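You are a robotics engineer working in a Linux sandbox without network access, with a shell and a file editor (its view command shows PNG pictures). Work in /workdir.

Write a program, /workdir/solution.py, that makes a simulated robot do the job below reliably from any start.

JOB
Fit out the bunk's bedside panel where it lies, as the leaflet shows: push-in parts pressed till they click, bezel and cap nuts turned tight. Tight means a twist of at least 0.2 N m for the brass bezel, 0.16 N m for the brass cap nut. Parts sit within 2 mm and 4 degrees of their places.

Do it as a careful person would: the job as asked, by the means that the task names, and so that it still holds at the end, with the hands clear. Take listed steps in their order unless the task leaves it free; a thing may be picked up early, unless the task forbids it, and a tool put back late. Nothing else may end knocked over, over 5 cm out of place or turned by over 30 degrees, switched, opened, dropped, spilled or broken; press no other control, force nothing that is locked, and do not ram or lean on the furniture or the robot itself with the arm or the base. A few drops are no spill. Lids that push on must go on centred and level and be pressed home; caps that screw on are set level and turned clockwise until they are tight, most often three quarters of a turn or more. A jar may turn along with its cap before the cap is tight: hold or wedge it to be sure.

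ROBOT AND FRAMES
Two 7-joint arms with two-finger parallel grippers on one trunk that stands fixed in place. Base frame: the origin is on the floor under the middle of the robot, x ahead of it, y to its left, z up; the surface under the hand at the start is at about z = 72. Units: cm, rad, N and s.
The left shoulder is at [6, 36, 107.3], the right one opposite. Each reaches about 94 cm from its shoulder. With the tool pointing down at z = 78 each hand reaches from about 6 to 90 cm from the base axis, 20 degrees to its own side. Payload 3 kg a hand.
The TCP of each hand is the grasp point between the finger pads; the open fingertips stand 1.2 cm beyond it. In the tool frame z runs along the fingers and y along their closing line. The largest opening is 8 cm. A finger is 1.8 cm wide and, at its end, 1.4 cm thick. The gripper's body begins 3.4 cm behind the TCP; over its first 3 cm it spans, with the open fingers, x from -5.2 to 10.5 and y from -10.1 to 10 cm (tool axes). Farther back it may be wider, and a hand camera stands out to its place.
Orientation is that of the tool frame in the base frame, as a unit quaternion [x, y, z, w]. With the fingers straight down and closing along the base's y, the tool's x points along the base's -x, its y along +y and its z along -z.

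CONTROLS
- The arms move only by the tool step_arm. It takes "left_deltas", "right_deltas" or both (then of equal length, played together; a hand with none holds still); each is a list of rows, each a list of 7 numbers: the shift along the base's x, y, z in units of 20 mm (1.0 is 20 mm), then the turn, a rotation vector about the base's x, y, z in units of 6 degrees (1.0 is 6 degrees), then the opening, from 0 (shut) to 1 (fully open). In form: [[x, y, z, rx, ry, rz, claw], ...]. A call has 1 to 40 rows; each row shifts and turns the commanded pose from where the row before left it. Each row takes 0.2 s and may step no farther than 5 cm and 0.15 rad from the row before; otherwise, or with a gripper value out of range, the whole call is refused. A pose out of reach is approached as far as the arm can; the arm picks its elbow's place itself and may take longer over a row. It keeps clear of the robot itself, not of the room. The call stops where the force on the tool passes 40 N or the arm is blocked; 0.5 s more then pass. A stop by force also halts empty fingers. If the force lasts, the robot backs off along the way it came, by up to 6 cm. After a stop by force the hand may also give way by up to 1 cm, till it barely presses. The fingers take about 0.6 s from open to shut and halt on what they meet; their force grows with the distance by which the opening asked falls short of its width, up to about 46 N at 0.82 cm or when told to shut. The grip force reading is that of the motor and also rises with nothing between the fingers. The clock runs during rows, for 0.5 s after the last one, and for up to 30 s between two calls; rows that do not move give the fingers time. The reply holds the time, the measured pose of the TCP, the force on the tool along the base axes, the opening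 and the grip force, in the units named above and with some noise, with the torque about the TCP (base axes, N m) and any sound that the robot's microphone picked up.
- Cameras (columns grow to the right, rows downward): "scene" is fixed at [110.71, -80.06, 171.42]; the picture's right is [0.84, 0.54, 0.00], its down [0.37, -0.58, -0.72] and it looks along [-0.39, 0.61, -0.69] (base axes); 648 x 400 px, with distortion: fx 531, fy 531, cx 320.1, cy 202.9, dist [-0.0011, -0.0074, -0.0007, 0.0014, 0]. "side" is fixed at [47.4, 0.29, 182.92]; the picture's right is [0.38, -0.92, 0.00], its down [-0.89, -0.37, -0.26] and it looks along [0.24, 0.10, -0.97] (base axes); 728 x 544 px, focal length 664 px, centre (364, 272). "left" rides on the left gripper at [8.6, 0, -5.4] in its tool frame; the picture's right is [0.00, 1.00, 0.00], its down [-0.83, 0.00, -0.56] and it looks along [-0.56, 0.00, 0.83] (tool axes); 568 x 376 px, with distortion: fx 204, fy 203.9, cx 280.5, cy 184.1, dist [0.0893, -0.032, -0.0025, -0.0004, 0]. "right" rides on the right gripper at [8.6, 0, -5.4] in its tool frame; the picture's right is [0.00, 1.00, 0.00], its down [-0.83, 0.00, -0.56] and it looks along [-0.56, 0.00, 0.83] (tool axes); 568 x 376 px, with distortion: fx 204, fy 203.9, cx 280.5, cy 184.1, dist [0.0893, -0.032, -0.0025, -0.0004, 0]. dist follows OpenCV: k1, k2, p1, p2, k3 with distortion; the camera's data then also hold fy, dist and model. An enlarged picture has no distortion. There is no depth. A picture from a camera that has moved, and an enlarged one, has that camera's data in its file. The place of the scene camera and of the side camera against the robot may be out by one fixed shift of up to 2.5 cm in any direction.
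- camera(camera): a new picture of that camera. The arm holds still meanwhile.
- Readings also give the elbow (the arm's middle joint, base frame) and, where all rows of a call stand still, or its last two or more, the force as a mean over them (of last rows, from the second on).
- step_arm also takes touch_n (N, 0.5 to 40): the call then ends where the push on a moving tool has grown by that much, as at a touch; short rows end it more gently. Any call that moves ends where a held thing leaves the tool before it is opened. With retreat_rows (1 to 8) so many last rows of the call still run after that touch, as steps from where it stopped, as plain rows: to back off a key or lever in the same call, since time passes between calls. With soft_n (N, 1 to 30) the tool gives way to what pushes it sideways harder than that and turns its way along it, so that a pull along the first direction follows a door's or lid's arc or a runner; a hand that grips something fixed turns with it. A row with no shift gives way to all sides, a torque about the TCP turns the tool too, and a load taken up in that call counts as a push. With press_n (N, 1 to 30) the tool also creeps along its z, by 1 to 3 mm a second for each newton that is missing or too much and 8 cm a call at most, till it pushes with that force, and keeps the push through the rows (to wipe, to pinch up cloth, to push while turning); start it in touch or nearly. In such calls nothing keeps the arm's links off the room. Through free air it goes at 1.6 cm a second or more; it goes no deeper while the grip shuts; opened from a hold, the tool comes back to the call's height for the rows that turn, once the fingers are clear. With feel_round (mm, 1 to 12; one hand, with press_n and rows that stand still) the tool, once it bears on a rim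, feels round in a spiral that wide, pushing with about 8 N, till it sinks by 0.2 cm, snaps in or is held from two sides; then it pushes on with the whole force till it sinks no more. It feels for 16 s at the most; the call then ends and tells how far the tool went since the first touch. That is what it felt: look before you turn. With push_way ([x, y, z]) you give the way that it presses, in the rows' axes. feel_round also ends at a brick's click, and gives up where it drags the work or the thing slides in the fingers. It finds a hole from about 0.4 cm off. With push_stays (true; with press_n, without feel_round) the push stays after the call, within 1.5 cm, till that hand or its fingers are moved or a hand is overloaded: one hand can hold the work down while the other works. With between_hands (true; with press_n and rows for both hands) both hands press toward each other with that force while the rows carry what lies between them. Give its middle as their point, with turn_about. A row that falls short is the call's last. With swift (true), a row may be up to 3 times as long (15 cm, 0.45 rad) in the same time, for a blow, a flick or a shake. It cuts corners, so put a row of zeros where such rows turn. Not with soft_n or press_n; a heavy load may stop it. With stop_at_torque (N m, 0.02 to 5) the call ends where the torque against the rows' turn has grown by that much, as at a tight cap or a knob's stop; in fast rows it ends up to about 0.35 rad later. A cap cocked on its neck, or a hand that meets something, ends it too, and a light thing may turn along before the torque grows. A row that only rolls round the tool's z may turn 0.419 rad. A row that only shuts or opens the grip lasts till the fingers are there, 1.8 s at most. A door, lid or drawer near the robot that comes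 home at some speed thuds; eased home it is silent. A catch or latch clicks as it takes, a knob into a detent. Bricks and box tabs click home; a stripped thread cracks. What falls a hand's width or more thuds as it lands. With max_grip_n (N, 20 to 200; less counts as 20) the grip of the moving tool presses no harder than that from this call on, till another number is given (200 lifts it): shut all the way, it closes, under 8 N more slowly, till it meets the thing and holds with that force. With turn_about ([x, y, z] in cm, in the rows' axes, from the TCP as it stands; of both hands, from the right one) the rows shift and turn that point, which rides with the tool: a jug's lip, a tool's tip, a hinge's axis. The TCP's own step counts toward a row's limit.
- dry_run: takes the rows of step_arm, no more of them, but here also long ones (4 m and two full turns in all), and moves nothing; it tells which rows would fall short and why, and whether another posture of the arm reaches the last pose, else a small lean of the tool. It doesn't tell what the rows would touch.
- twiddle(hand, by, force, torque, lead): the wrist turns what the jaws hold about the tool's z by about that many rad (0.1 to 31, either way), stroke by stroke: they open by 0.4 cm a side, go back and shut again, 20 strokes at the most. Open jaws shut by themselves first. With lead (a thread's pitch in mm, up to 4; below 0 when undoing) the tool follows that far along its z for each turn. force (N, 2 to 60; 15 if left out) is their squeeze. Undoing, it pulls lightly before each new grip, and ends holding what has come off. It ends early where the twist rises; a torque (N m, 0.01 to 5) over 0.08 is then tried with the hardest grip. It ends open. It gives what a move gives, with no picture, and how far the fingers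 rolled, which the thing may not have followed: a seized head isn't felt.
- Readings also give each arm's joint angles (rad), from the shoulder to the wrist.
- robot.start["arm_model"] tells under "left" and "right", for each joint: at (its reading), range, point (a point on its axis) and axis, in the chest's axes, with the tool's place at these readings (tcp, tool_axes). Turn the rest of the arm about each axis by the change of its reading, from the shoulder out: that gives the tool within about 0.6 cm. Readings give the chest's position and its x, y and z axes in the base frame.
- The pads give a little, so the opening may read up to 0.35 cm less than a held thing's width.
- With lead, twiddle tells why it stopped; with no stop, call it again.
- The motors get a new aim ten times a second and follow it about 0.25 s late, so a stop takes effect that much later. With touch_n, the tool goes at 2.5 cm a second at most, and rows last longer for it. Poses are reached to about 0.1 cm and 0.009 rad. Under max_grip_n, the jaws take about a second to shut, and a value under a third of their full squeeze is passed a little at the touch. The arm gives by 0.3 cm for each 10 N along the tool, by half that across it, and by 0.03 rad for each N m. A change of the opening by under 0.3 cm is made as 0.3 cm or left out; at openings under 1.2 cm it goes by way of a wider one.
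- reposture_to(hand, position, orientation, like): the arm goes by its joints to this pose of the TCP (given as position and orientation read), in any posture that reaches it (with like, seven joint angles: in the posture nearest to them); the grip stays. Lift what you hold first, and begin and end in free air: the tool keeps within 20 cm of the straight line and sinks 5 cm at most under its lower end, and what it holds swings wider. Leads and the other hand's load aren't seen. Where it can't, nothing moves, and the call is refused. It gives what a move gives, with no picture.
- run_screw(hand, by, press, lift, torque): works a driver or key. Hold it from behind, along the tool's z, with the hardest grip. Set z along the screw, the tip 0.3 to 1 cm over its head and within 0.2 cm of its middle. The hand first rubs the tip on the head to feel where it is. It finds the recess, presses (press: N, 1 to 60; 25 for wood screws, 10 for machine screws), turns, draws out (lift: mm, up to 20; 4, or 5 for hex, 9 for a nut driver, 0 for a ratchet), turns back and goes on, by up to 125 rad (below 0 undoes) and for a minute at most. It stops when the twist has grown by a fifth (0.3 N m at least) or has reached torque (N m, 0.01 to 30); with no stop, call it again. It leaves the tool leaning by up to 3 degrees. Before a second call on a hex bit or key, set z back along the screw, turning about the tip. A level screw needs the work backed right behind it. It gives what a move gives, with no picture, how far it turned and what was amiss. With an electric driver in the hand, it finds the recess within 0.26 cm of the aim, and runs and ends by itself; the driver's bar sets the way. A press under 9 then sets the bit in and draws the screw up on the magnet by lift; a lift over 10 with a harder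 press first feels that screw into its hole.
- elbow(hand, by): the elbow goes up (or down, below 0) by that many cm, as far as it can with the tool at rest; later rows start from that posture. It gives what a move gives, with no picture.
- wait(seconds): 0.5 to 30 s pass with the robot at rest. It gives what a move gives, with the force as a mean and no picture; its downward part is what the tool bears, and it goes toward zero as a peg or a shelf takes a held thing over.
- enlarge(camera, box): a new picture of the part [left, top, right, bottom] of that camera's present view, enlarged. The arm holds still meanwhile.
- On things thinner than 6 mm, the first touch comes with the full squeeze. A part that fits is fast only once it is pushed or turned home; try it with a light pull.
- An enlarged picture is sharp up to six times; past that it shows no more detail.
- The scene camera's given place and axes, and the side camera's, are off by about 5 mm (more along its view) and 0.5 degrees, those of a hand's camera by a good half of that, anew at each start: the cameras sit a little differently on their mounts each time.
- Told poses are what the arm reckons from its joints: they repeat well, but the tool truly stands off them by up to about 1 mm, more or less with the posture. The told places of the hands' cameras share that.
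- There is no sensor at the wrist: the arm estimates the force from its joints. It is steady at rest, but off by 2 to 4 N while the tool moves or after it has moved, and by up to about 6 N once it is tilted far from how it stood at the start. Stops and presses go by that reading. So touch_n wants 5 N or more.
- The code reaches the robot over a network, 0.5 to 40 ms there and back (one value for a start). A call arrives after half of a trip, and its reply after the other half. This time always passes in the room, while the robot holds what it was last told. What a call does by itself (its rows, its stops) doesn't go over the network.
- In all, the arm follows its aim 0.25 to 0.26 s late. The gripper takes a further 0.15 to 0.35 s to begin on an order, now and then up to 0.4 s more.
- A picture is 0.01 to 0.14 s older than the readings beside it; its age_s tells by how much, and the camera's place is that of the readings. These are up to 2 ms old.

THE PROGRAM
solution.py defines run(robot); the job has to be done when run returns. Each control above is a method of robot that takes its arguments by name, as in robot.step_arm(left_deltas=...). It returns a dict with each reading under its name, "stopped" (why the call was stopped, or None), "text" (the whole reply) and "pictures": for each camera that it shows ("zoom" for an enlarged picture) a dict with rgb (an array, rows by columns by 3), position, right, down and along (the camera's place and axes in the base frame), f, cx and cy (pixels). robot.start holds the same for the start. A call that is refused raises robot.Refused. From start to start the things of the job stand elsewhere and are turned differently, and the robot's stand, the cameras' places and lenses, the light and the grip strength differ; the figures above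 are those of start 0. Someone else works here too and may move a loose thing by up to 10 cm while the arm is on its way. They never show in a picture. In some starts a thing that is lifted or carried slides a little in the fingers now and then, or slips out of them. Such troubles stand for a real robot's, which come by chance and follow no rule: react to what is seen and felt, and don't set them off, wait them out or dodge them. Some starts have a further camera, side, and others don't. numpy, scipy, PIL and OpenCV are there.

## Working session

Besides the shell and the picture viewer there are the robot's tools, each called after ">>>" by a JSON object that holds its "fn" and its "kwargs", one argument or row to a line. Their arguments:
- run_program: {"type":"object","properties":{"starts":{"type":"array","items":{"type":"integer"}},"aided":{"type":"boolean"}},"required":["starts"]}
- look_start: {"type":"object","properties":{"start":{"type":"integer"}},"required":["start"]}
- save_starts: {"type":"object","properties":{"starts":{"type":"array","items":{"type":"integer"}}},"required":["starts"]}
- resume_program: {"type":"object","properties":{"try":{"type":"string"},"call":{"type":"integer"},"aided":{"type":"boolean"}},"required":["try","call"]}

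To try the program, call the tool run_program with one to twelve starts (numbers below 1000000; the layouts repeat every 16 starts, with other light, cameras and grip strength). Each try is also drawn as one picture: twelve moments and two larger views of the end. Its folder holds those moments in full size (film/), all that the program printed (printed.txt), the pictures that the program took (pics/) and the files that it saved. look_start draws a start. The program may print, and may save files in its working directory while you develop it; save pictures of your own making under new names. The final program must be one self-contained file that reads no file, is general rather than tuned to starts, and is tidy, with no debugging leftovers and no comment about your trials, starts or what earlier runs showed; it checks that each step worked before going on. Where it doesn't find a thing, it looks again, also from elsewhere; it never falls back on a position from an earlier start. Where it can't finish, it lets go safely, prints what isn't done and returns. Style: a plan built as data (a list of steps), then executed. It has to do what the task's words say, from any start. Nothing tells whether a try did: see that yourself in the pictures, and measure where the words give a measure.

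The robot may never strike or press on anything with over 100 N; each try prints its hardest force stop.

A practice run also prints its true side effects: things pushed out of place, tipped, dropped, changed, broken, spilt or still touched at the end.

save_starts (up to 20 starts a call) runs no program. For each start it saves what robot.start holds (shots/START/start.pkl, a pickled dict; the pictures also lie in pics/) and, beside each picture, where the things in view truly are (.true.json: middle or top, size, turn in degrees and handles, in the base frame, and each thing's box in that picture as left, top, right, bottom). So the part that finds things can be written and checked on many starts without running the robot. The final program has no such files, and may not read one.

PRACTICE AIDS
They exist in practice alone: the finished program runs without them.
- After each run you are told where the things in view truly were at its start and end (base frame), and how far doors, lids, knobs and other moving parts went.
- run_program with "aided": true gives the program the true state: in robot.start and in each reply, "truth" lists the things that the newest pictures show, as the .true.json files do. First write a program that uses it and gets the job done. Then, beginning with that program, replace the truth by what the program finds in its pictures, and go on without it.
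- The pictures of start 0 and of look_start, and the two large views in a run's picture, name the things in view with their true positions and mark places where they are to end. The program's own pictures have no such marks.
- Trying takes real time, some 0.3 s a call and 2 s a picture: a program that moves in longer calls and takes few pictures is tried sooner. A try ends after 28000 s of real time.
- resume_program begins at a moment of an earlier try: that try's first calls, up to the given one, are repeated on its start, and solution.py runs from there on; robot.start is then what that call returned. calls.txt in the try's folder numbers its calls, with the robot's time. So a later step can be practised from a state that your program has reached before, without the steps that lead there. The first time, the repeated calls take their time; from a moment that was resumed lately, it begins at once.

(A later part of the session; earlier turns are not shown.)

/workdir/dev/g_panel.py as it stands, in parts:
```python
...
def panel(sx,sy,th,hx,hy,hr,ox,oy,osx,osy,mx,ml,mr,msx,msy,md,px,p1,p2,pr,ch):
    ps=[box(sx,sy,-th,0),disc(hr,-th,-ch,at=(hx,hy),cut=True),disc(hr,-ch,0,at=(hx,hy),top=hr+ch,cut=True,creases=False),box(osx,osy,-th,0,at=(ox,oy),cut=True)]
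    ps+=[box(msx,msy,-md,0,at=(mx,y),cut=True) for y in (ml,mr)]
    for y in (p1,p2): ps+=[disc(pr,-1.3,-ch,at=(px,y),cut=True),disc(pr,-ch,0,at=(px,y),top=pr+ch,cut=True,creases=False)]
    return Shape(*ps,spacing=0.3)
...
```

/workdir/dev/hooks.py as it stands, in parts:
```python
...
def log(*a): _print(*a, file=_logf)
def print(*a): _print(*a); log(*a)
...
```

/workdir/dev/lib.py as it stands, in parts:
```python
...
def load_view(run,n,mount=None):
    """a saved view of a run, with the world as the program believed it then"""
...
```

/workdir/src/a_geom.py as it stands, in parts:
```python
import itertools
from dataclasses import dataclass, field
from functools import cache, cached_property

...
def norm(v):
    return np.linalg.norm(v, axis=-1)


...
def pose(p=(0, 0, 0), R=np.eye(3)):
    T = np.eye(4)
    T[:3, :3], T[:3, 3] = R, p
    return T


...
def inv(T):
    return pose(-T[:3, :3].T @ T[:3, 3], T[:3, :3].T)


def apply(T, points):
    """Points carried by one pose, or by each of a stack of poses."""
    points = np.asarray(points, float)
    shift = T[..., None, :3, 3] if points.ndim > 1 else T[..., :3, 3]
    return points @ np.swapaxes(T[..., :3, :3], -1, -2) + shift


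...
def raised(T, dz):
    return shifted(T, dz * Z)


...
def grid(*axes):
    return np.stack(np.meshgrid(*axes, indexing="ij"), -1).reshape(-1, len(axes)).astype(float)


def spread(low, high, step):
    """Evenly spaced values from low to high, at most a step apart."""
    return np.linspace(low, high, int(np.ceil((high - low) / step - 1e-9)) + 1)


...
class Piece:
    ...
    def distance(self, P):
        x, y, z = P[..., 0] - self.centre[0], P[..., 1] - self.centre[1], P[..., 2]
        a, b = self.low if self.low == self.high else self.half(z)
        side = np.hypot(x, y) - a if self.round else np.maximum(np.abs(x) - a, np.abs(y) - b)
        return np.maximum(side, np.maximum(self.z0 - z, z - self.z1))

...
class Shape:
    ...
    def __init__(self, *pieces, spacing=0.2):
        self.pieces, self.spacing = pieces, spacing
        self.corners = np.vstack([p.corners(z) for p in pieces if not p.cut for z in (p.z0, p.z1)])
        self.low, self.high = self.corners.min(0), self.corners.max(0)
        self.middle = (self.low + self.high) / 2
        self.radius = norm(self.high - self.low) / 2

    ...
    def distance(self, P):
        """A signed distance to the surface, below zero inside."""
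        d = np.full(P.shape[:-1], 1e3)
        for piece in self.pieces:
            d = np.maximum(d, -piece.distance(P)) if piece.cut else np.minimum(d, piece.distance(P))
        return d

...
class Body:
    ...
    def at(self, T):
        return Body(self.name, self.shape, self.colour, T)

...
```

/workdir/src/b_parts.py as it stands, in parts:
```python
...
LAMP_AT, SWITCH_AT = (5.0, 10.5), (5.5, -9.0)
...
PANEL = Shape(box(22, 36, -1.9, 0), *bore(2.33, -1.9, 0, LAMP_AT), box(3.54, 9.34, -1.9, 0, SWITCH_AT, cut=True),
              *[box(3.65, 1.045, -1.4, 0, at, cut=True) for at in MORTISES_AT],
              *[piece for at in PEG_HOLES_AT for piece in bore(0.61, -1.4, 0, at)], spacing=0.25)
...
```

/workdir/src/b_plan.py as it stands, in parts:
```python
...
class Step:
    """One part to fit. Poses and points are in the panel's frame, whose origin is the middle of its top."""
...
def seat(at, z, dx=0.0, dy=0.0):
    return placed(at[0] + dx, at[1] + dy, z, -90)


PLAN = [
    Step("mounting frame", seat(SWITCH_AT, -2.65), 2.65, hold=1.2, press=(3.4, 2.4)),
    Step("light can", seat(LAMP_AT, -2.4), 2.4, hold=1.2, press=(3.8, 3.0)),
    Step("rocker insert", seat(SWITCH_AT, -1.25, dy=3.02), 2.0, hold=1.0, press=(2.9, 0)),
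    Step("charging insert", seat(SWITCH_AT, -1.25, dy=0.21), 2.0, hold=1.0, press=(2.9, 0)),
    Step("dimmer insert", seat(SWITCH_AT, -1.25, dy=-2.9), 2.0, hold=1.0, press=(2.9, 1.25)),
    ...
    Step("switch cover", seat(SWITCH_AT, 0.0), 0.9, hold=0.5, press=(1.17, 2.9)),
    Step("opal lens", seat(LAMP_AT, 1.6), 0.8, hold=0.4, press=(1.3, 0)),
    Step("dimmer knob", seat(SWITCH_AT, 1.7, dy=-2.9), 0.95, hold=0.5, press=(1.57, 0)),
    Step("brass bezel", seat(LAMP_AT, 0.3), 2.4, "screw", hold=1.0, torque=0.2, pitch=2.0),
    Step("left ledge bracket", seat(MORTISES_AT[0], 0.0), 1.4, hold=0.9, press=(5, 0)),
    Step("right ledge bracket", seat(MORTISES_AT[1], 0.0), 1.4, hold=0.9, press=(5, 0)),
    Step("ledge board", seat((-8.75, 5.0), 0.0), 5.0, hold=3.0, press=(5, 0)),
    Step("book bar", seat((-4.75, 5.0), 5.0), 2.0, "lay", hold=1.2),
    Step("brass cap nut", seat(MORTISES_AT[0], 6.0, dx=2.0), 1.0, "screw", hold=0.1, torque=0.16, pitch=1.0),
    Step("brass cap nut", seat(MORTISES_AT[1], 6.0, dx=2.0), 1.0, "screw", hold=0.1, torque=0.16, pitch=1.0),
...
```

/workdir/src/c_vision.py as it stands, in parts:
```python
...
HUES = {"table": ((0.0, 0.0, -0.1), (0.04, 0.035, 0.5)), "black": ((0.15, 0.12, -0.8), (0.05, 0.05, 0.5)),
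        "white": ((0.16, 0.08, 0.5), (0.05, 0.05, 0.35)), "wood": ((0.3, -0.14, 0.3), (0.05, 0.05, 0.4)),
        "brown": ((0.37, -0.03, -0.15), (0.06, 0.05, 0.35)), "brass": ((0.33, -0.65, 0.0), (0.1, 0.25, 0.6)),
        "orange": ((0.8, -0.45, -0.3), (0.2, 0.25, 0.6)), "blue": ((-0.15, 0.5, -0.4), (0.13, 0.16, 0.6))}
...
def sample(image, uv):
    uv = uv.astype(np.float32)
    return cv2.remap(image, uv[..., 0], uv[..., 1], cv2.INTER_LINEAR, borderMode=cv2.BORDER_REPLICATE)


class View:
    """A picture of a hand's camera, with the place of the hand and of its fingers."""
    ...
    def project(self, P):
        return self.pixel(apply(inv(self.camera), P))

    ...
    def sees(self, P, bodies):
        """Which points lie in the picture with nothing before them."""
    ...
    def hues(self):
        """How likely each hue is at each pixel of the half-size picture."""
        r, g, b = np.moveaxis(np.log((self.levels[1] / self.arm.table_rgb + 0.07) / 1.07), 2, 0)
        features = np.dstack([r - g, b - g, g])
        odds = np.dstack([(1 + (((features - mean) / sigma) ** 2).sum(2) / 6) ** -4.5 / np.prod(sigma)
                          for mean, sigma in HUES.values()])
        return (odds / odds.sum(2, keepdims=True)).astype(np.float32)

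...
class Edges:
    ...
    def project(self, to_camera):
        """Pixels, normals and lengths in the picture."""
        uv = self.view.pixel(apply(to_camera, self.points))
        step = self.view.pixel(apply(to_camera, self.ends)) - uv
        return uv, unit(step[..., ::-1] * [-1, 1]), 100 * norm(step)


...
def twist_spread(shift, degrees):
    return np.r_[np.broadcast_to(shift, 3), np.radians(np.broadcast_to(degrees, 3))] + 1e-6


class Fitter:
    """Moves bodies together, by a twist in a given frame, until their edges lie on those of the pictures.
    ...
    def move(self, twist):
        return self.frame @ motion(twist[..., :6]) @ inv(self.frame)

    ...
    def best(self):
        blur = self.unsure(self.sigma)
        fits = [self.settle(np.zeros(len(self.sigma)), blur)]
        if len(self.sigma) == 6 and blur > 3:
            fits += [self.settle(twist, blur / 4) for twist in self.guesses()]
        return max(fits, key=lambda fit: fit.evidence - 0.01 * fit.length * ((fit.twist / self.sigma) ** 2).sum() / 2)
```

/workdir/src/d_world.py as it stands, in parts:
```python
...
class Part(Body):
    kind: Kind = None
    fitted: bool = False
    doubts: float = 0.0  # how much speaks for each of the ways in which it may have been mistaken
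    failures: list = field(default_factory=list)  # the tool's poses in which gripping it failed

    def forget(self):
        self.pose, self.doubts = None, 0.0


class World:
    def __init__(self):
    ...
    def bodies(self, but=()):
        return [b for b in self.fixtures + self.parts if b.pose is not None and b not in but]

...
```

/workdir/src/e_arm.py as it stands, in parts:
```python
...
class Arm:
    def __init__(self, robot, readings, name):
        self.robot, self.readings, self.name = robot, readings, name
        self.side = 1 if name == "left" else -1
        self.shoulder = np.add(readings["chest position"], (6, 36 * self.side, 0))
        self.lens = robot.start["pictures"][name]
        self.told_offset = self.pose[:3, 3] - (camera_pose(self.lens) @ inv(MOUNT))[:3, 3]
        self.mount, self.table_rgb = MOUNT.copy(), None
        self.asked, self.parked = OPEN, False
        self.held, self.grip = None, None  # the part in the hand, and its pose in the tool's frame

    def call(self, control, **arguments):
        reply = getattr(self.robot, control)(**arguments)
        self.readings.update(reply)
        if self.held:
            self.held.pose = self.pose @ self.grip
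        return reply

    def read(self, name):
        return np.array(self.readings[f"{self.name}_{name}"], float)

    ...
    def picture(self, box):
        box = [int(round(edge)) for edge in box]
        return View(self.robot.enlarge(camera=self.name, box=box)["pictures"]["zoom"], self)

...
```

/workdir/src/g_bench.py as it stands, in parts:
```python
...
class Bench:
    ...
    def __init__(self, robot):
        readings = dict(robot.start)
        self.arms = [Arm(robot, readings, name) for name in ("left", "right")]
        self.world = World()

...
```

```bash
cd /workdir/dev; cat > t_insp.py <<'EOF'
from lib import *
run=sys.argv[1]
ns=[int(l.split()[1][1:]) for l in open(glob.glob(f'/workdir/runs/{run}*/log.txt')[0]) if l.rstrip().endswith('after')]
for n in ns:
    v,w=load_view(run,n)
    i=max(i for i,p in enumerate(w.parts) if p.fitted) if False else None
    k=sum(p.fitted for p in w.parts)-1
    st=PLAN[k]; seat=w.panel.pose@st.seat
    part=min([p for p in w.parts if p.fitted and p.name==st.part],key=lambda p:norm(p.pose[:3,3]-seat[:3,3]))
    out=[]
    for dz in (0,0.15,-0.15):
        P0=part.pose.copy(); part.pose=raised(P0,dz)
        hosts=[w.panel]+[p for p in w.parts if p.fitted and p is not part]
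        c=Fitter([v],hosts,w.bodies(hosts),pose(seat[:3,3]),twist_spread((0.1,0.1,0.01),(0.02,0.02,0.3))).best()
        b=part.at(c.move@raised(pose(seat[:3,3],P0[:3,:3]),dz))
        f=Fitter([v],[b],[o.at(c.move@o.pose) for o in w.bodies([part])],pose(b.pose[:3,3]),twist_spread((0.03,0.03,0.2),(1,1,0.5))).best()
        out.append(f"{f.twist[:3]+[0,0,dz]} {np.degrees(f.twist[3:5])} q{f.quality:.2f}")
        part.pose=P0
    print(n,st.part.ljust(18),c.twist[:2],f"q{c.quality:.2f}",' | '.join(out[:2]))
EOF
python t_insp.py 013_start0
```

```text
68 rocker insert      [ 0.05 -0.02] q0.85 [-0.009 -0.002  0.077] [ 0.184 -0.286] q0.70 | [-0.013 -0.001  0.083] [ 0.179 -0.31 ] q0.70
76 charging insert    [-0.068  0.113] q0.80 [ 0.003 -0.005  0.073] [0.45  0.088] q0.92 | [ 0.003 -0.008  0.075] [0.498 0.085] q0.92
90 dimmer insert      [-0.053  0.129] q0.88 [ 0.002 -0.006  0.066] [0.292 0.08 ] q0.85 | [ 0.002 -0.008  0.071] [0.309 0.072] q0.85
95 lamp module        [-0.048  0.006] q0.72 [-0.001  0.001  0.148] [-0.002 -0.876] q0.88 | [-0.001  0.003  0.15 ] [-0.005 -0.881] q0.88
100 switch cover       [-0.073  0.149] q0.74 [-0.001  0.019 -0.065] [0.3   0.137] q0.83 | [-0.003  0.022 -0.051] [0.163 0.029] q0.83
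105 opal lens          [-0.091 -0.008] q0.69 [-0.046  0.007  0.054] [ 0.345 -0.42 ] q0.93 | [-0.044  0.009  0.059] [ 0.36 -0.42] q0.92
110 dimmer knob        [0.056 0.053] q0.63 [-0.006  0.002 -0.026] [0.133 0.12 ] q0.56 | [-0.009  0.002 -0.021] [0.132 0.088] q0.56
115 brass bezel        [0.012 0.012] q0.83 [-0.008 -0.023  0.079] [ 0.388 -0.035] q0.80 | [-0.012 -0.021  0.095] [ 0.495 -0.052] q0.79
120 left ledge bracket [-0.043 -0.   ] q0.93 [ 0.011 -0.008 -0.05 ] [-0.152 -0.016] q0.82 | [ 0.01  -0.007 -0.04 ] [-0.196 -0.021] q0.81
125 right ledge bracket [-0.06   0.021] q0.87 [ 0.006 -0.01  -0.002] [0.06  0.153] q0.78 | [ 0.006 -0.009  0.008] [0.03  0.145] q0.78
133 ledge board        [-0.086 -0.015] q0.81 [-0.003  0.007 -0.177] [-0.493 -0.263] q0.86 | [-0.002  0.003  0.068] [-0.523 -0.208] q0.83
138 book bar           [-0.082 -0.029] q0.77 [ 0.001 -0.005 -0.061] [-0.091  0.02 ] q0.88 | [ 0.001 -0.005 -0.019] [0.063 0.036] q0.88
143 brass cap nut      [0.123 0.038] q0.70 [-0.007 -0.01   0.031] [0.143 0.074] q0.83 | [-0.01  -0.009  0.038] [0.109 0.052] q0.83
148 brass cap nut      [0.046 0.097] q0.74 [-0.015  0.014  0.006] [-0.269  0.072] q0.86 | [-0.017  0.012  0.011] [-0.254  0.069] q0.87
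160 peg                [0.01 0.08] q0.77 [-0.004  0.013  0.011] [-0.842  0.205] q0.73 | [-0.006  0.011  0.021] [-0.812  0.175] q0.73
172 peg                [0.015 0.047] q0.76 [-0.007 -0.013 -0.019] [ 1.965 -0.981] q0.71 | [-0.008 -0.011 -0.008] [ 1.937 -1.017] q0.72
```

```bash
cd /workdir; grep -B6 -A8 "entered" runs/013_start0/log.txt | grep "press_n\|entered\|touch_n': 8\|let go\|step6  " | sed "s/'push_way': \[0, 0, -1\]//; s/'soft_n': 3//; s/  */ /g; s/stopped in row//" | cut -c1-190 | sed -n '1,200p' | grep -n "" | sed -n '1,140p' | cut -d: -f2- | awk 'NR>42'
```

```text
 #379 596s r step6 {'press_n': 30, , } -> [77.42 -5.35 78.5 ] y-15.1 t1.3 r0.5 w2.05 F[-3.6 1.2 30.1] M[-0.36 -0.01 0.03] heard: snap
 #380 598s r step6 {'press_n': 3, , } -> [77.41 -5.37 78.5 ] y-15.1 t0.9 r0.3 w2.02 F[2.1 3.2 3.7] M[-0.23 -0.18 0.03] 
 let go at [ 5.57 -11.91 1.62] tilt0.7
 #400 625s l step8 {'touch_n': 8} -> [77.01 16.95 77.83] y-44.7 t0.2 r0.2 w5.60 F[-2.5 1.3 2.8] M[-0.27 -0.21 0.02]  8 (left hand): TOUCH; 
 entered [ 5. 10.45 0.76] tilt0.1 room 0.5759502403476319
 #401 627s l step5 {'press_n': 5, , } -> [77.01 16.95 77.83] y-44.7 t0.2 r0.2 w5.60 F[-2.1 1.3 3.2] M[-0.27 -0.23 0.01] 
 let go at [ 4.93 10.55 0.34] tilt0.4
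 #424 742s l step6 {'touch_n': 8} -> [65.25 21.49 80.88] y-90.0 t-0.0 r-0.2 w6.45 F[-2.7 0.4 0.7] M[-0.04 -0.2 -0.01]  5 (left hand): TOUCH; 
 #425 744s l step8 {'press_n': 8, , } -> [65.24 21.48 80.87] y-89.8 t-0.1 r-0.1 w6.45 F[-5.1 0.2 7.4] M[-0.01 -0.11 0.05] 
 #426 747s l step4 {'press_n': 10, 'feel_round': 3, } -> [65.14 21.52 79.82] y-90.2 t0.5 r0.8 w6.45 F[-1.7 -0.5 3. ] M[ 0.1 -0.11 -0.01] the left tool went since the first touch: [-0.1, 0.03
 entered [-6.76 14.97 0.08] tilt1.2 room 3.2418176401088714
 #427 749s l step9 {'press_n': 20, , } -> [65.19 21.48 79.67] y-90.2 t0.4 r0.2 w6.45 F[-4.7 -0.4 19.2] M[ 0.08 -0.02 -0.07] heard: snap
 #428 751s l step6 {'press_n': 3, , } -> [65.19 21.48 79.67] y-90.2 t0.3 r0.3 w6.45 F[-1.3 0.7 3.7] M[ 0.05 -0.18 -0.08] 
 let go at [-6.75 14.95 -0.07] tilt0.8
 #448 774s l step6 {'touch_n': 8} -> [65.17 1.43 79.73] y-90.2 t-0.8 r-0.3 w6.45 F[-3.3 -0.5 2.9] M[ 0.05 -0.2 0. ]  6 (left hand): TOUCH; 
 entered [-6.8 -5.06 0.11] tilt0.5 room 3.114457381434883
 #449 776s l step9 {'press_n': 20, , } -> [65.19 1.53 79.6 ] y-90.1 t-0.3 r-0.5 w6.45 F[-5.4 1.9 20.7] M[-0.02 -0.06 -0.04] heard: snap
 #450 778s l step6 {'press_n': 3, , } -> [65.19 1.53 79.6 ] y-90.1 t-0.3 r-0.6 w6.45 F[-2.9 0.2 4.2] M[-0.13 -0.25 -0.02] 
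 let go at [-6.8 -5. -0.02] tilt0.4
 #487 821s l step15 {'touch_n': 8} -> [63.21 14.02 83.6 ] y-90.8 t0.7 r-0.3 w1.00 F[-2.1 0.7 0.9] M[-0.24 -0.39 0.03]  3 (left hand): TOUCH; 
 #488 823s l step8 {'press_n': 8, , } -> [63.2 14.02 82.88] y-90.3 t0.6 r-0.3 w1.00 F[-2.3 0.8 2.1] M[-0.16 -0.3 0.16] 
 #489 834s l step4 {'press_n': 10, 'feel_round': 3, } -> [63.15 14.04 78.62] y-90.6 t0.5 r0.2 w1.00 F[ 2. -0.3 3. ] M[-0.1 0.08 0.27] the left tool went since the first touch: [-0.04, 0.02, 
 entered [-8.78 5.02 -0.12] tilt0.2 room 2.232992670701955
 #490 837s l step9 {'press_n': 20, , } -> [63.16 14.04 78.61] y-90.5 t0.4 r0.2 w1.00 F[-0.7 0.3 19.3] M[-0.11 0.13 0.42] 
 #491 838s l step6 {'press_n': 30, , } -> [63.17 14.04 78.61] y-90.5 t0.2 r0.4 w1.00 F[-0.3 -0.3 29.3] M[-0.02 0.17 0.43] 
 #493 842s l step6 {'press_n': 3, , } -> [63.14 14.04 78.61] y-90.4 t0.3 r0.2 w1.00 F[3.9 0.3 1.7] M[-0.05 0.13 0.38] 
 let go at [-8.78 5.03 -0.13] tilt0.4
 #519 878s l step7 {'touch_n': 8} -> [67.16 14.58 81.8 ] y-90.5 t-0.2 r-0.0 w1.68 F[-1.8 0.4 2.3] M[-0.14 -0.12 0.06] 
 entered [-4.81 4.99 4.98] tilt0.1 room 3.829625579191409
 #520 881s l step8 {'press_n': 8, , } -> [67.2 14.56 81.75] y-90.4 t-0.1 r-0.1 w1.68 F[-1.3 2. 7.7] M[ 0.01 -0.14 0.18] 
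 #521 882s l step6 {'press_n': 3, , } -> [67.16 14.53 81.75] y-90.4 t-0.0 r0.0 w1.68 F[-1. 1.1 4.1] M[0.1 0.05 0.07] 
 let go at [-4.81 4.94 4.94] tilt0.1
 #541 908s l step5 {'touch_n': 8} -> [67.25 21.46 83.47] y-30.4 t-0.4 r0.1 w2.40 F[-2.2 -0.8 1.5] M[ 0.06 -0.17 0.06]  4 (left hand): TOUCH; 
 entered [-4.72 14.97 6.62] tilt0.3 room 0.35597122163664496
 #542 909s l step5 {'press_n': 5, , } -> [67.25 21.46 83.47] y-30.4 t-0.4 r0.1 w2.40 F[-2.6 -0.7 4.4] M[ 0.07 -0.15 0.07] 
 let go at [-4.77 15.13 5.9 ] tilt0.9
 #565 1096s r step5 {'touch_n': 8} -> [66.81 1.48 83.61] y14.5 t0.5 r-0.1 w2.33 F[-0.6 2.3 0.7] M[-0.11 -0.25 0.02]  4 (right hand): TOUCH; 
 entered [-4.71 -4.92 6.66] tilt0.3 room 0.4677878124412814
 #566 1097s r step5 {'press_n': 5, , } -> [66.83 1.48 83.61] y15.1 t0.1 r0.1 w2.33 F[-1. 1.1 4.7] M[-0.26 -0.11 0.02] 
 let go at [-4.35 -4.66 6.01] tilt0.3
 #604 1317s r step6 {'touch_n': 8} -> [ 79.44 -24.88 76.35] y134.9 t-45.3 r-0.3 w1.07 F[1.1 3.5 0.7] M[-0.08 -0.02 -0.09] 
 entered [ 8.04 -31.88 -2.78] tilt0.1 room 0.9706365416962314
 #605 1318s r step6 {'press_n': 4, , } -> [ 79.45 -24.88 76.34] y134.7 t-45.4 r-0.2 w1.07 F[-0.1 1.9 3.7] M[-0.11 -0.08 -0.06] 
 let go at [ 8.04 -31.89 -2.79] tilt0.1
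 #624 1347s r step6 {'touch_n': 8} -> [65.78 -3.44 80.65] y45.3 t-0.4 r0.6 w2.00 F[ 2.8 2.9 -4.4] M[-0.25 0.27 0.1 ]  5 (right hand): TOUCH; 
 entered [-6.2 -9.92 -0.8 ] tilt0.2 room 1.0460550338288215
 #625 1349s r step9 {'press_n': 20, , } -> [65.98 -3.21 80.41] y45.3 t0.4 r-0.4 w2.00 F[ 1.6 2.7 18.2] M[-0.31 -0.04 0.1 ] 
 #626 1351s r step6 {'press_n': 30, , } -> [66.09 -3.09 80.34] y45.4 t0.7 r-0.4 w2.00 F[-2.3 2.3 29. ] M[-0.25 0.02 0.15] 
 #628 1354s r step6 {'press_n': 3, , } -> [65.79 -3.29 79.99] y45.4 t-0.0 r-0.1 w2.00 F[2.7 5.8 2.2] M[-0.39 0.01 0.11] heard: snap
 let go at [-6.11 -9.8 -1.46] tilt0.6
 #665 1409s r step6 {'touch_n': 8} -> [ 79.6 -24.69 78.68] y119.2 t-59.9 r0.2 w2.05 F[2.9 2.4 0.6] M[-0.07 0.01 -0.3 ] 
 entered [ 8. -31.83 -2.76] tilt0.2 room 2.2188008837322
 #666 1411s r step6 {'press_n': 4, , } -> [ 79.57 -24.69 78.59] y119.2 t-60.0 r0.0 w2.05 F[3.7 1.7 4.4] M[ 0.02 -0.01 -0.28] 
 let go at [ 7.98 -31.83 -2.85] tilt0.0
 #684 1434s r step6 {'touch_n': 8} -> [65.83 -8.41 81.1 ] y-45.3 t-0.4 r-0.0 w2.00 F[ 2.5 1.7 -0.4] M[-0.16 0.09 0.16]  4 (right hand): TOUCH; 
 #685 1436s r step8 {'press_n': 8, , } -> [65.84 -8.4 80.83] y-45.3 t-0.3 r0.0 w2.00 F[-0.2 1.4 7.9] M[-0.32 0.16 0.1 ] 
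 #686 1446s r step4 {'press_n': 10, 'feel_round': 3, } -> [65.54 -8.81 80.4 ] y-45.4 t0.7 r2.2 w2.00 F[1.5 1.9 0. ] M[-0.07 -0.06 0.04] the right tool went since the first touch: [-0.3, -0.3
 entered [ -6.2 -15.24 -1. ] tilt2.3 room 2.8467041021184656
 #687 1448s r step9 {'press_n': 20, , } -> [65.64 -8.73 80.36] y-45.4 t0.9 r2.4 w2.00 F[-1.7 1.3 19.3] M[-0.22 -0.2 0.08] 
 #688 1450s r step6 {'press_n': 30, , } -> [65.73 -8.65 79.95] y-45.3 t0.5 r2.3 w2.00 F[-1.3 1.8 27.9] M[-0.18 0.05 0.1 ] heard: snap
 #689 1452s r step6 {'press_n': 3, , } -> [65.65 -8.7 79.96] y-45.2 t0.0 r2.6 w2.00 F[2.3 1.9 2.5] M[-0.04 0.09 0.12] 
 let go at [ -6.11 -15.04 -1.44] tilt2.5
```

```bash
cd /workdir; python - <<'EOF'
import re
def sub(f, a, b, n=1):
    s=open(f).read(); assert a in s, (f,a); open(f,'w').write(s.replace(a,b,n))
sub('src/a_geom.py','import itertools\n','import itertools\nimport re\n')
# plan
sub('src/b_plan.py','Step("opal lens", seat(LAMP_AT, 1.6), 0.8, hold=0.4, press=(1.3, 0))','Step("opal lens", seat(LAMP_AT, 1.6), 0.8, "lay", hold=0.4, press=(1.3, 0))')
sub('src/b_plan.py','2.4, "screw", hold=1.0,','2.4, "screw", hold=2.1,')
sub('src/b_plan.py','5.0, hold=3.0, press=(5, 0)','5.0, "lay", hold=3.0, press=(5, 0)')
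sub('src/b_plan.py','2.0, "lay", hold=1.2)','2.0, "lay", hold=1.2, press=(1.0, 0))')
sub('src/b_plan.py','hold=0.1,','hold=0.27,',2)
# arm
sub('src/e_arm.py','''    def __init__(self, robot, readings, name):
        self.robot, self.readings, self.name = robot, readings, name
''','''    def __init__(self, robot, readings, catches, name):
        self.robot, self.readings, self.catches, self.name = robot, readings, catches, name
''')
sub('src/e_arm.py','''        self.readings.update(reply)
''','''        self.readings.update(reply)
        heard = " ".join(re.findall(r"^heard:.*", reply["text"], re.MULTILINE))
        self.catches += [sound != "pop" for sound in re.findall("snap|click|pop", heard)]
''')
sub('src/e_arm.py','View(self.robot.enlarge(camera=self.name, box=box)["pictures"]["zoom"], self)','View(self.call("enlarge", camera=self.name, box=box)["pictures"]["zoom"], self)')
sub('src/g_bench.py','''        self.arms = [Arm(robot, readings, name) for name in ("left", "right")]
''','''        self.catches = []  # for each catch that was heard lately: whether it took or let go
        self.arms = [Arm(robot, readings, self.catches, name) for name in ("left", "right")]
''')
sub('src/d_world.py','''    failures: list = field(default_factory=list)  # the tool's poses in which gripping it failed

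    def forget(self):
        self.pose, self.doubts = None, 0.0
''','''    failures: list = field(default_factory=list)  # the tool's poses in which gripping it failed
    last_seen: np.ndarray = None

    def forget(self):
        if self.pose is not None:
            self.last_seen, self.pose, self.doubts = self.middle, None, 0.0
''')
EOF
cd dev; cat > t_hue.py <<'EOF'
from lib import *
import os
for run in ('006_start1','006_start11','006_start3','006_start6','007_start0','007_start1','008_start1','009_start0'):
    fs=sorted(glob.glob(f'/workdir/runs/{run}/v*.pkl')); out=[]
    if not fs: print(run,'none', os.listdir(f'/workdir/runs/{run}')[:8]); continue
    for f in fs:
        n=int(f[-7:-4])
        try: v,w=load_view(run,n)
        except Exception as e: continue
        if v.focal>230 or w.panel.pose is None or v.arm.table_rgb is None: continue
        P=apply(w.panel.pose,grid(spread(-10,10,.5),spread(-17,17,.5),[0])); P=P[PANEL.distance(apply(inv(w.panel.pose),P)-0.1*Z)<-0.05]
        P=P[v.sees(P,w.bodies())]
        if len(P)<500: continue
        h=sample(v.hues[...,:4],v.project(P)[None]/2)[0]; h2=sample(v.hues[...,4:],v.project(P)[None]/2)[0]
        h=np.c_[h,h2]; out.append((h>0.5).mean(0))
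    if out: print(run,len(out),dict(zip(HUES,np.round(np.mean(out,0),3).tolist())),np.max(out,0)[[2,4]])
EOF
python t_hue.py
```

```text
006_start1 none ['cal_left_2.pkl', 'film', 'cal_left_2.png', 'cal_right_2.pkl', 'sur_right_1.png', 'sur_left_0.png', 'calls.txt', 'cal_left_0.pkl']
006_start11 none ['cal_left_2.pkl', 'film', 'cal_left_2.png', 'cal_right_2.pkl', 'sur_right_1.png', 'sur_left_0.png', 'calls.txt', 'cal_left_0.pkl']
006_start3 none ['cal_left_2.pkl', 'film', 'cal_left_2.png', 'cal_right_2.pkl', 'sur_right_1.png', 'sur_left_0.png', 'calls.txt', 'cal_left_0.pkl']
006_start6 none ['cal_left_2.pkl', 'film', 'cal_left_2.png', 'cal_right_2.pkl', 'sur_right_1.png', 'sur_left_0.png', 'calls.txt', 'cal_left_0.pkl']
007_start0 9 {'table': 0.0, 'black': 0.0, 'white': 0.0, 'wood': 1.0, 'brown': 0.0, 'brass': 0.0, 'orange': 0.0, 'blue': 0.0} [0. 0.]
007_start1 9 {'table': 0.0, 'black': 0.0, 'white': 0.0, 'wood': 0.998, 'brown': 0.0, 'brass': 0.0, 'orange': 0.0, 'blue': 0.0} [0. 0.]
008_start1 11 {'table': 0.0, 'black': 0.0, 'white': 0.0, 'wood': 0.999, 'brown': 0.0, 'brass': 0.0, 'orange': 0.0, 'blue': 0.0} [0. 0.]
```

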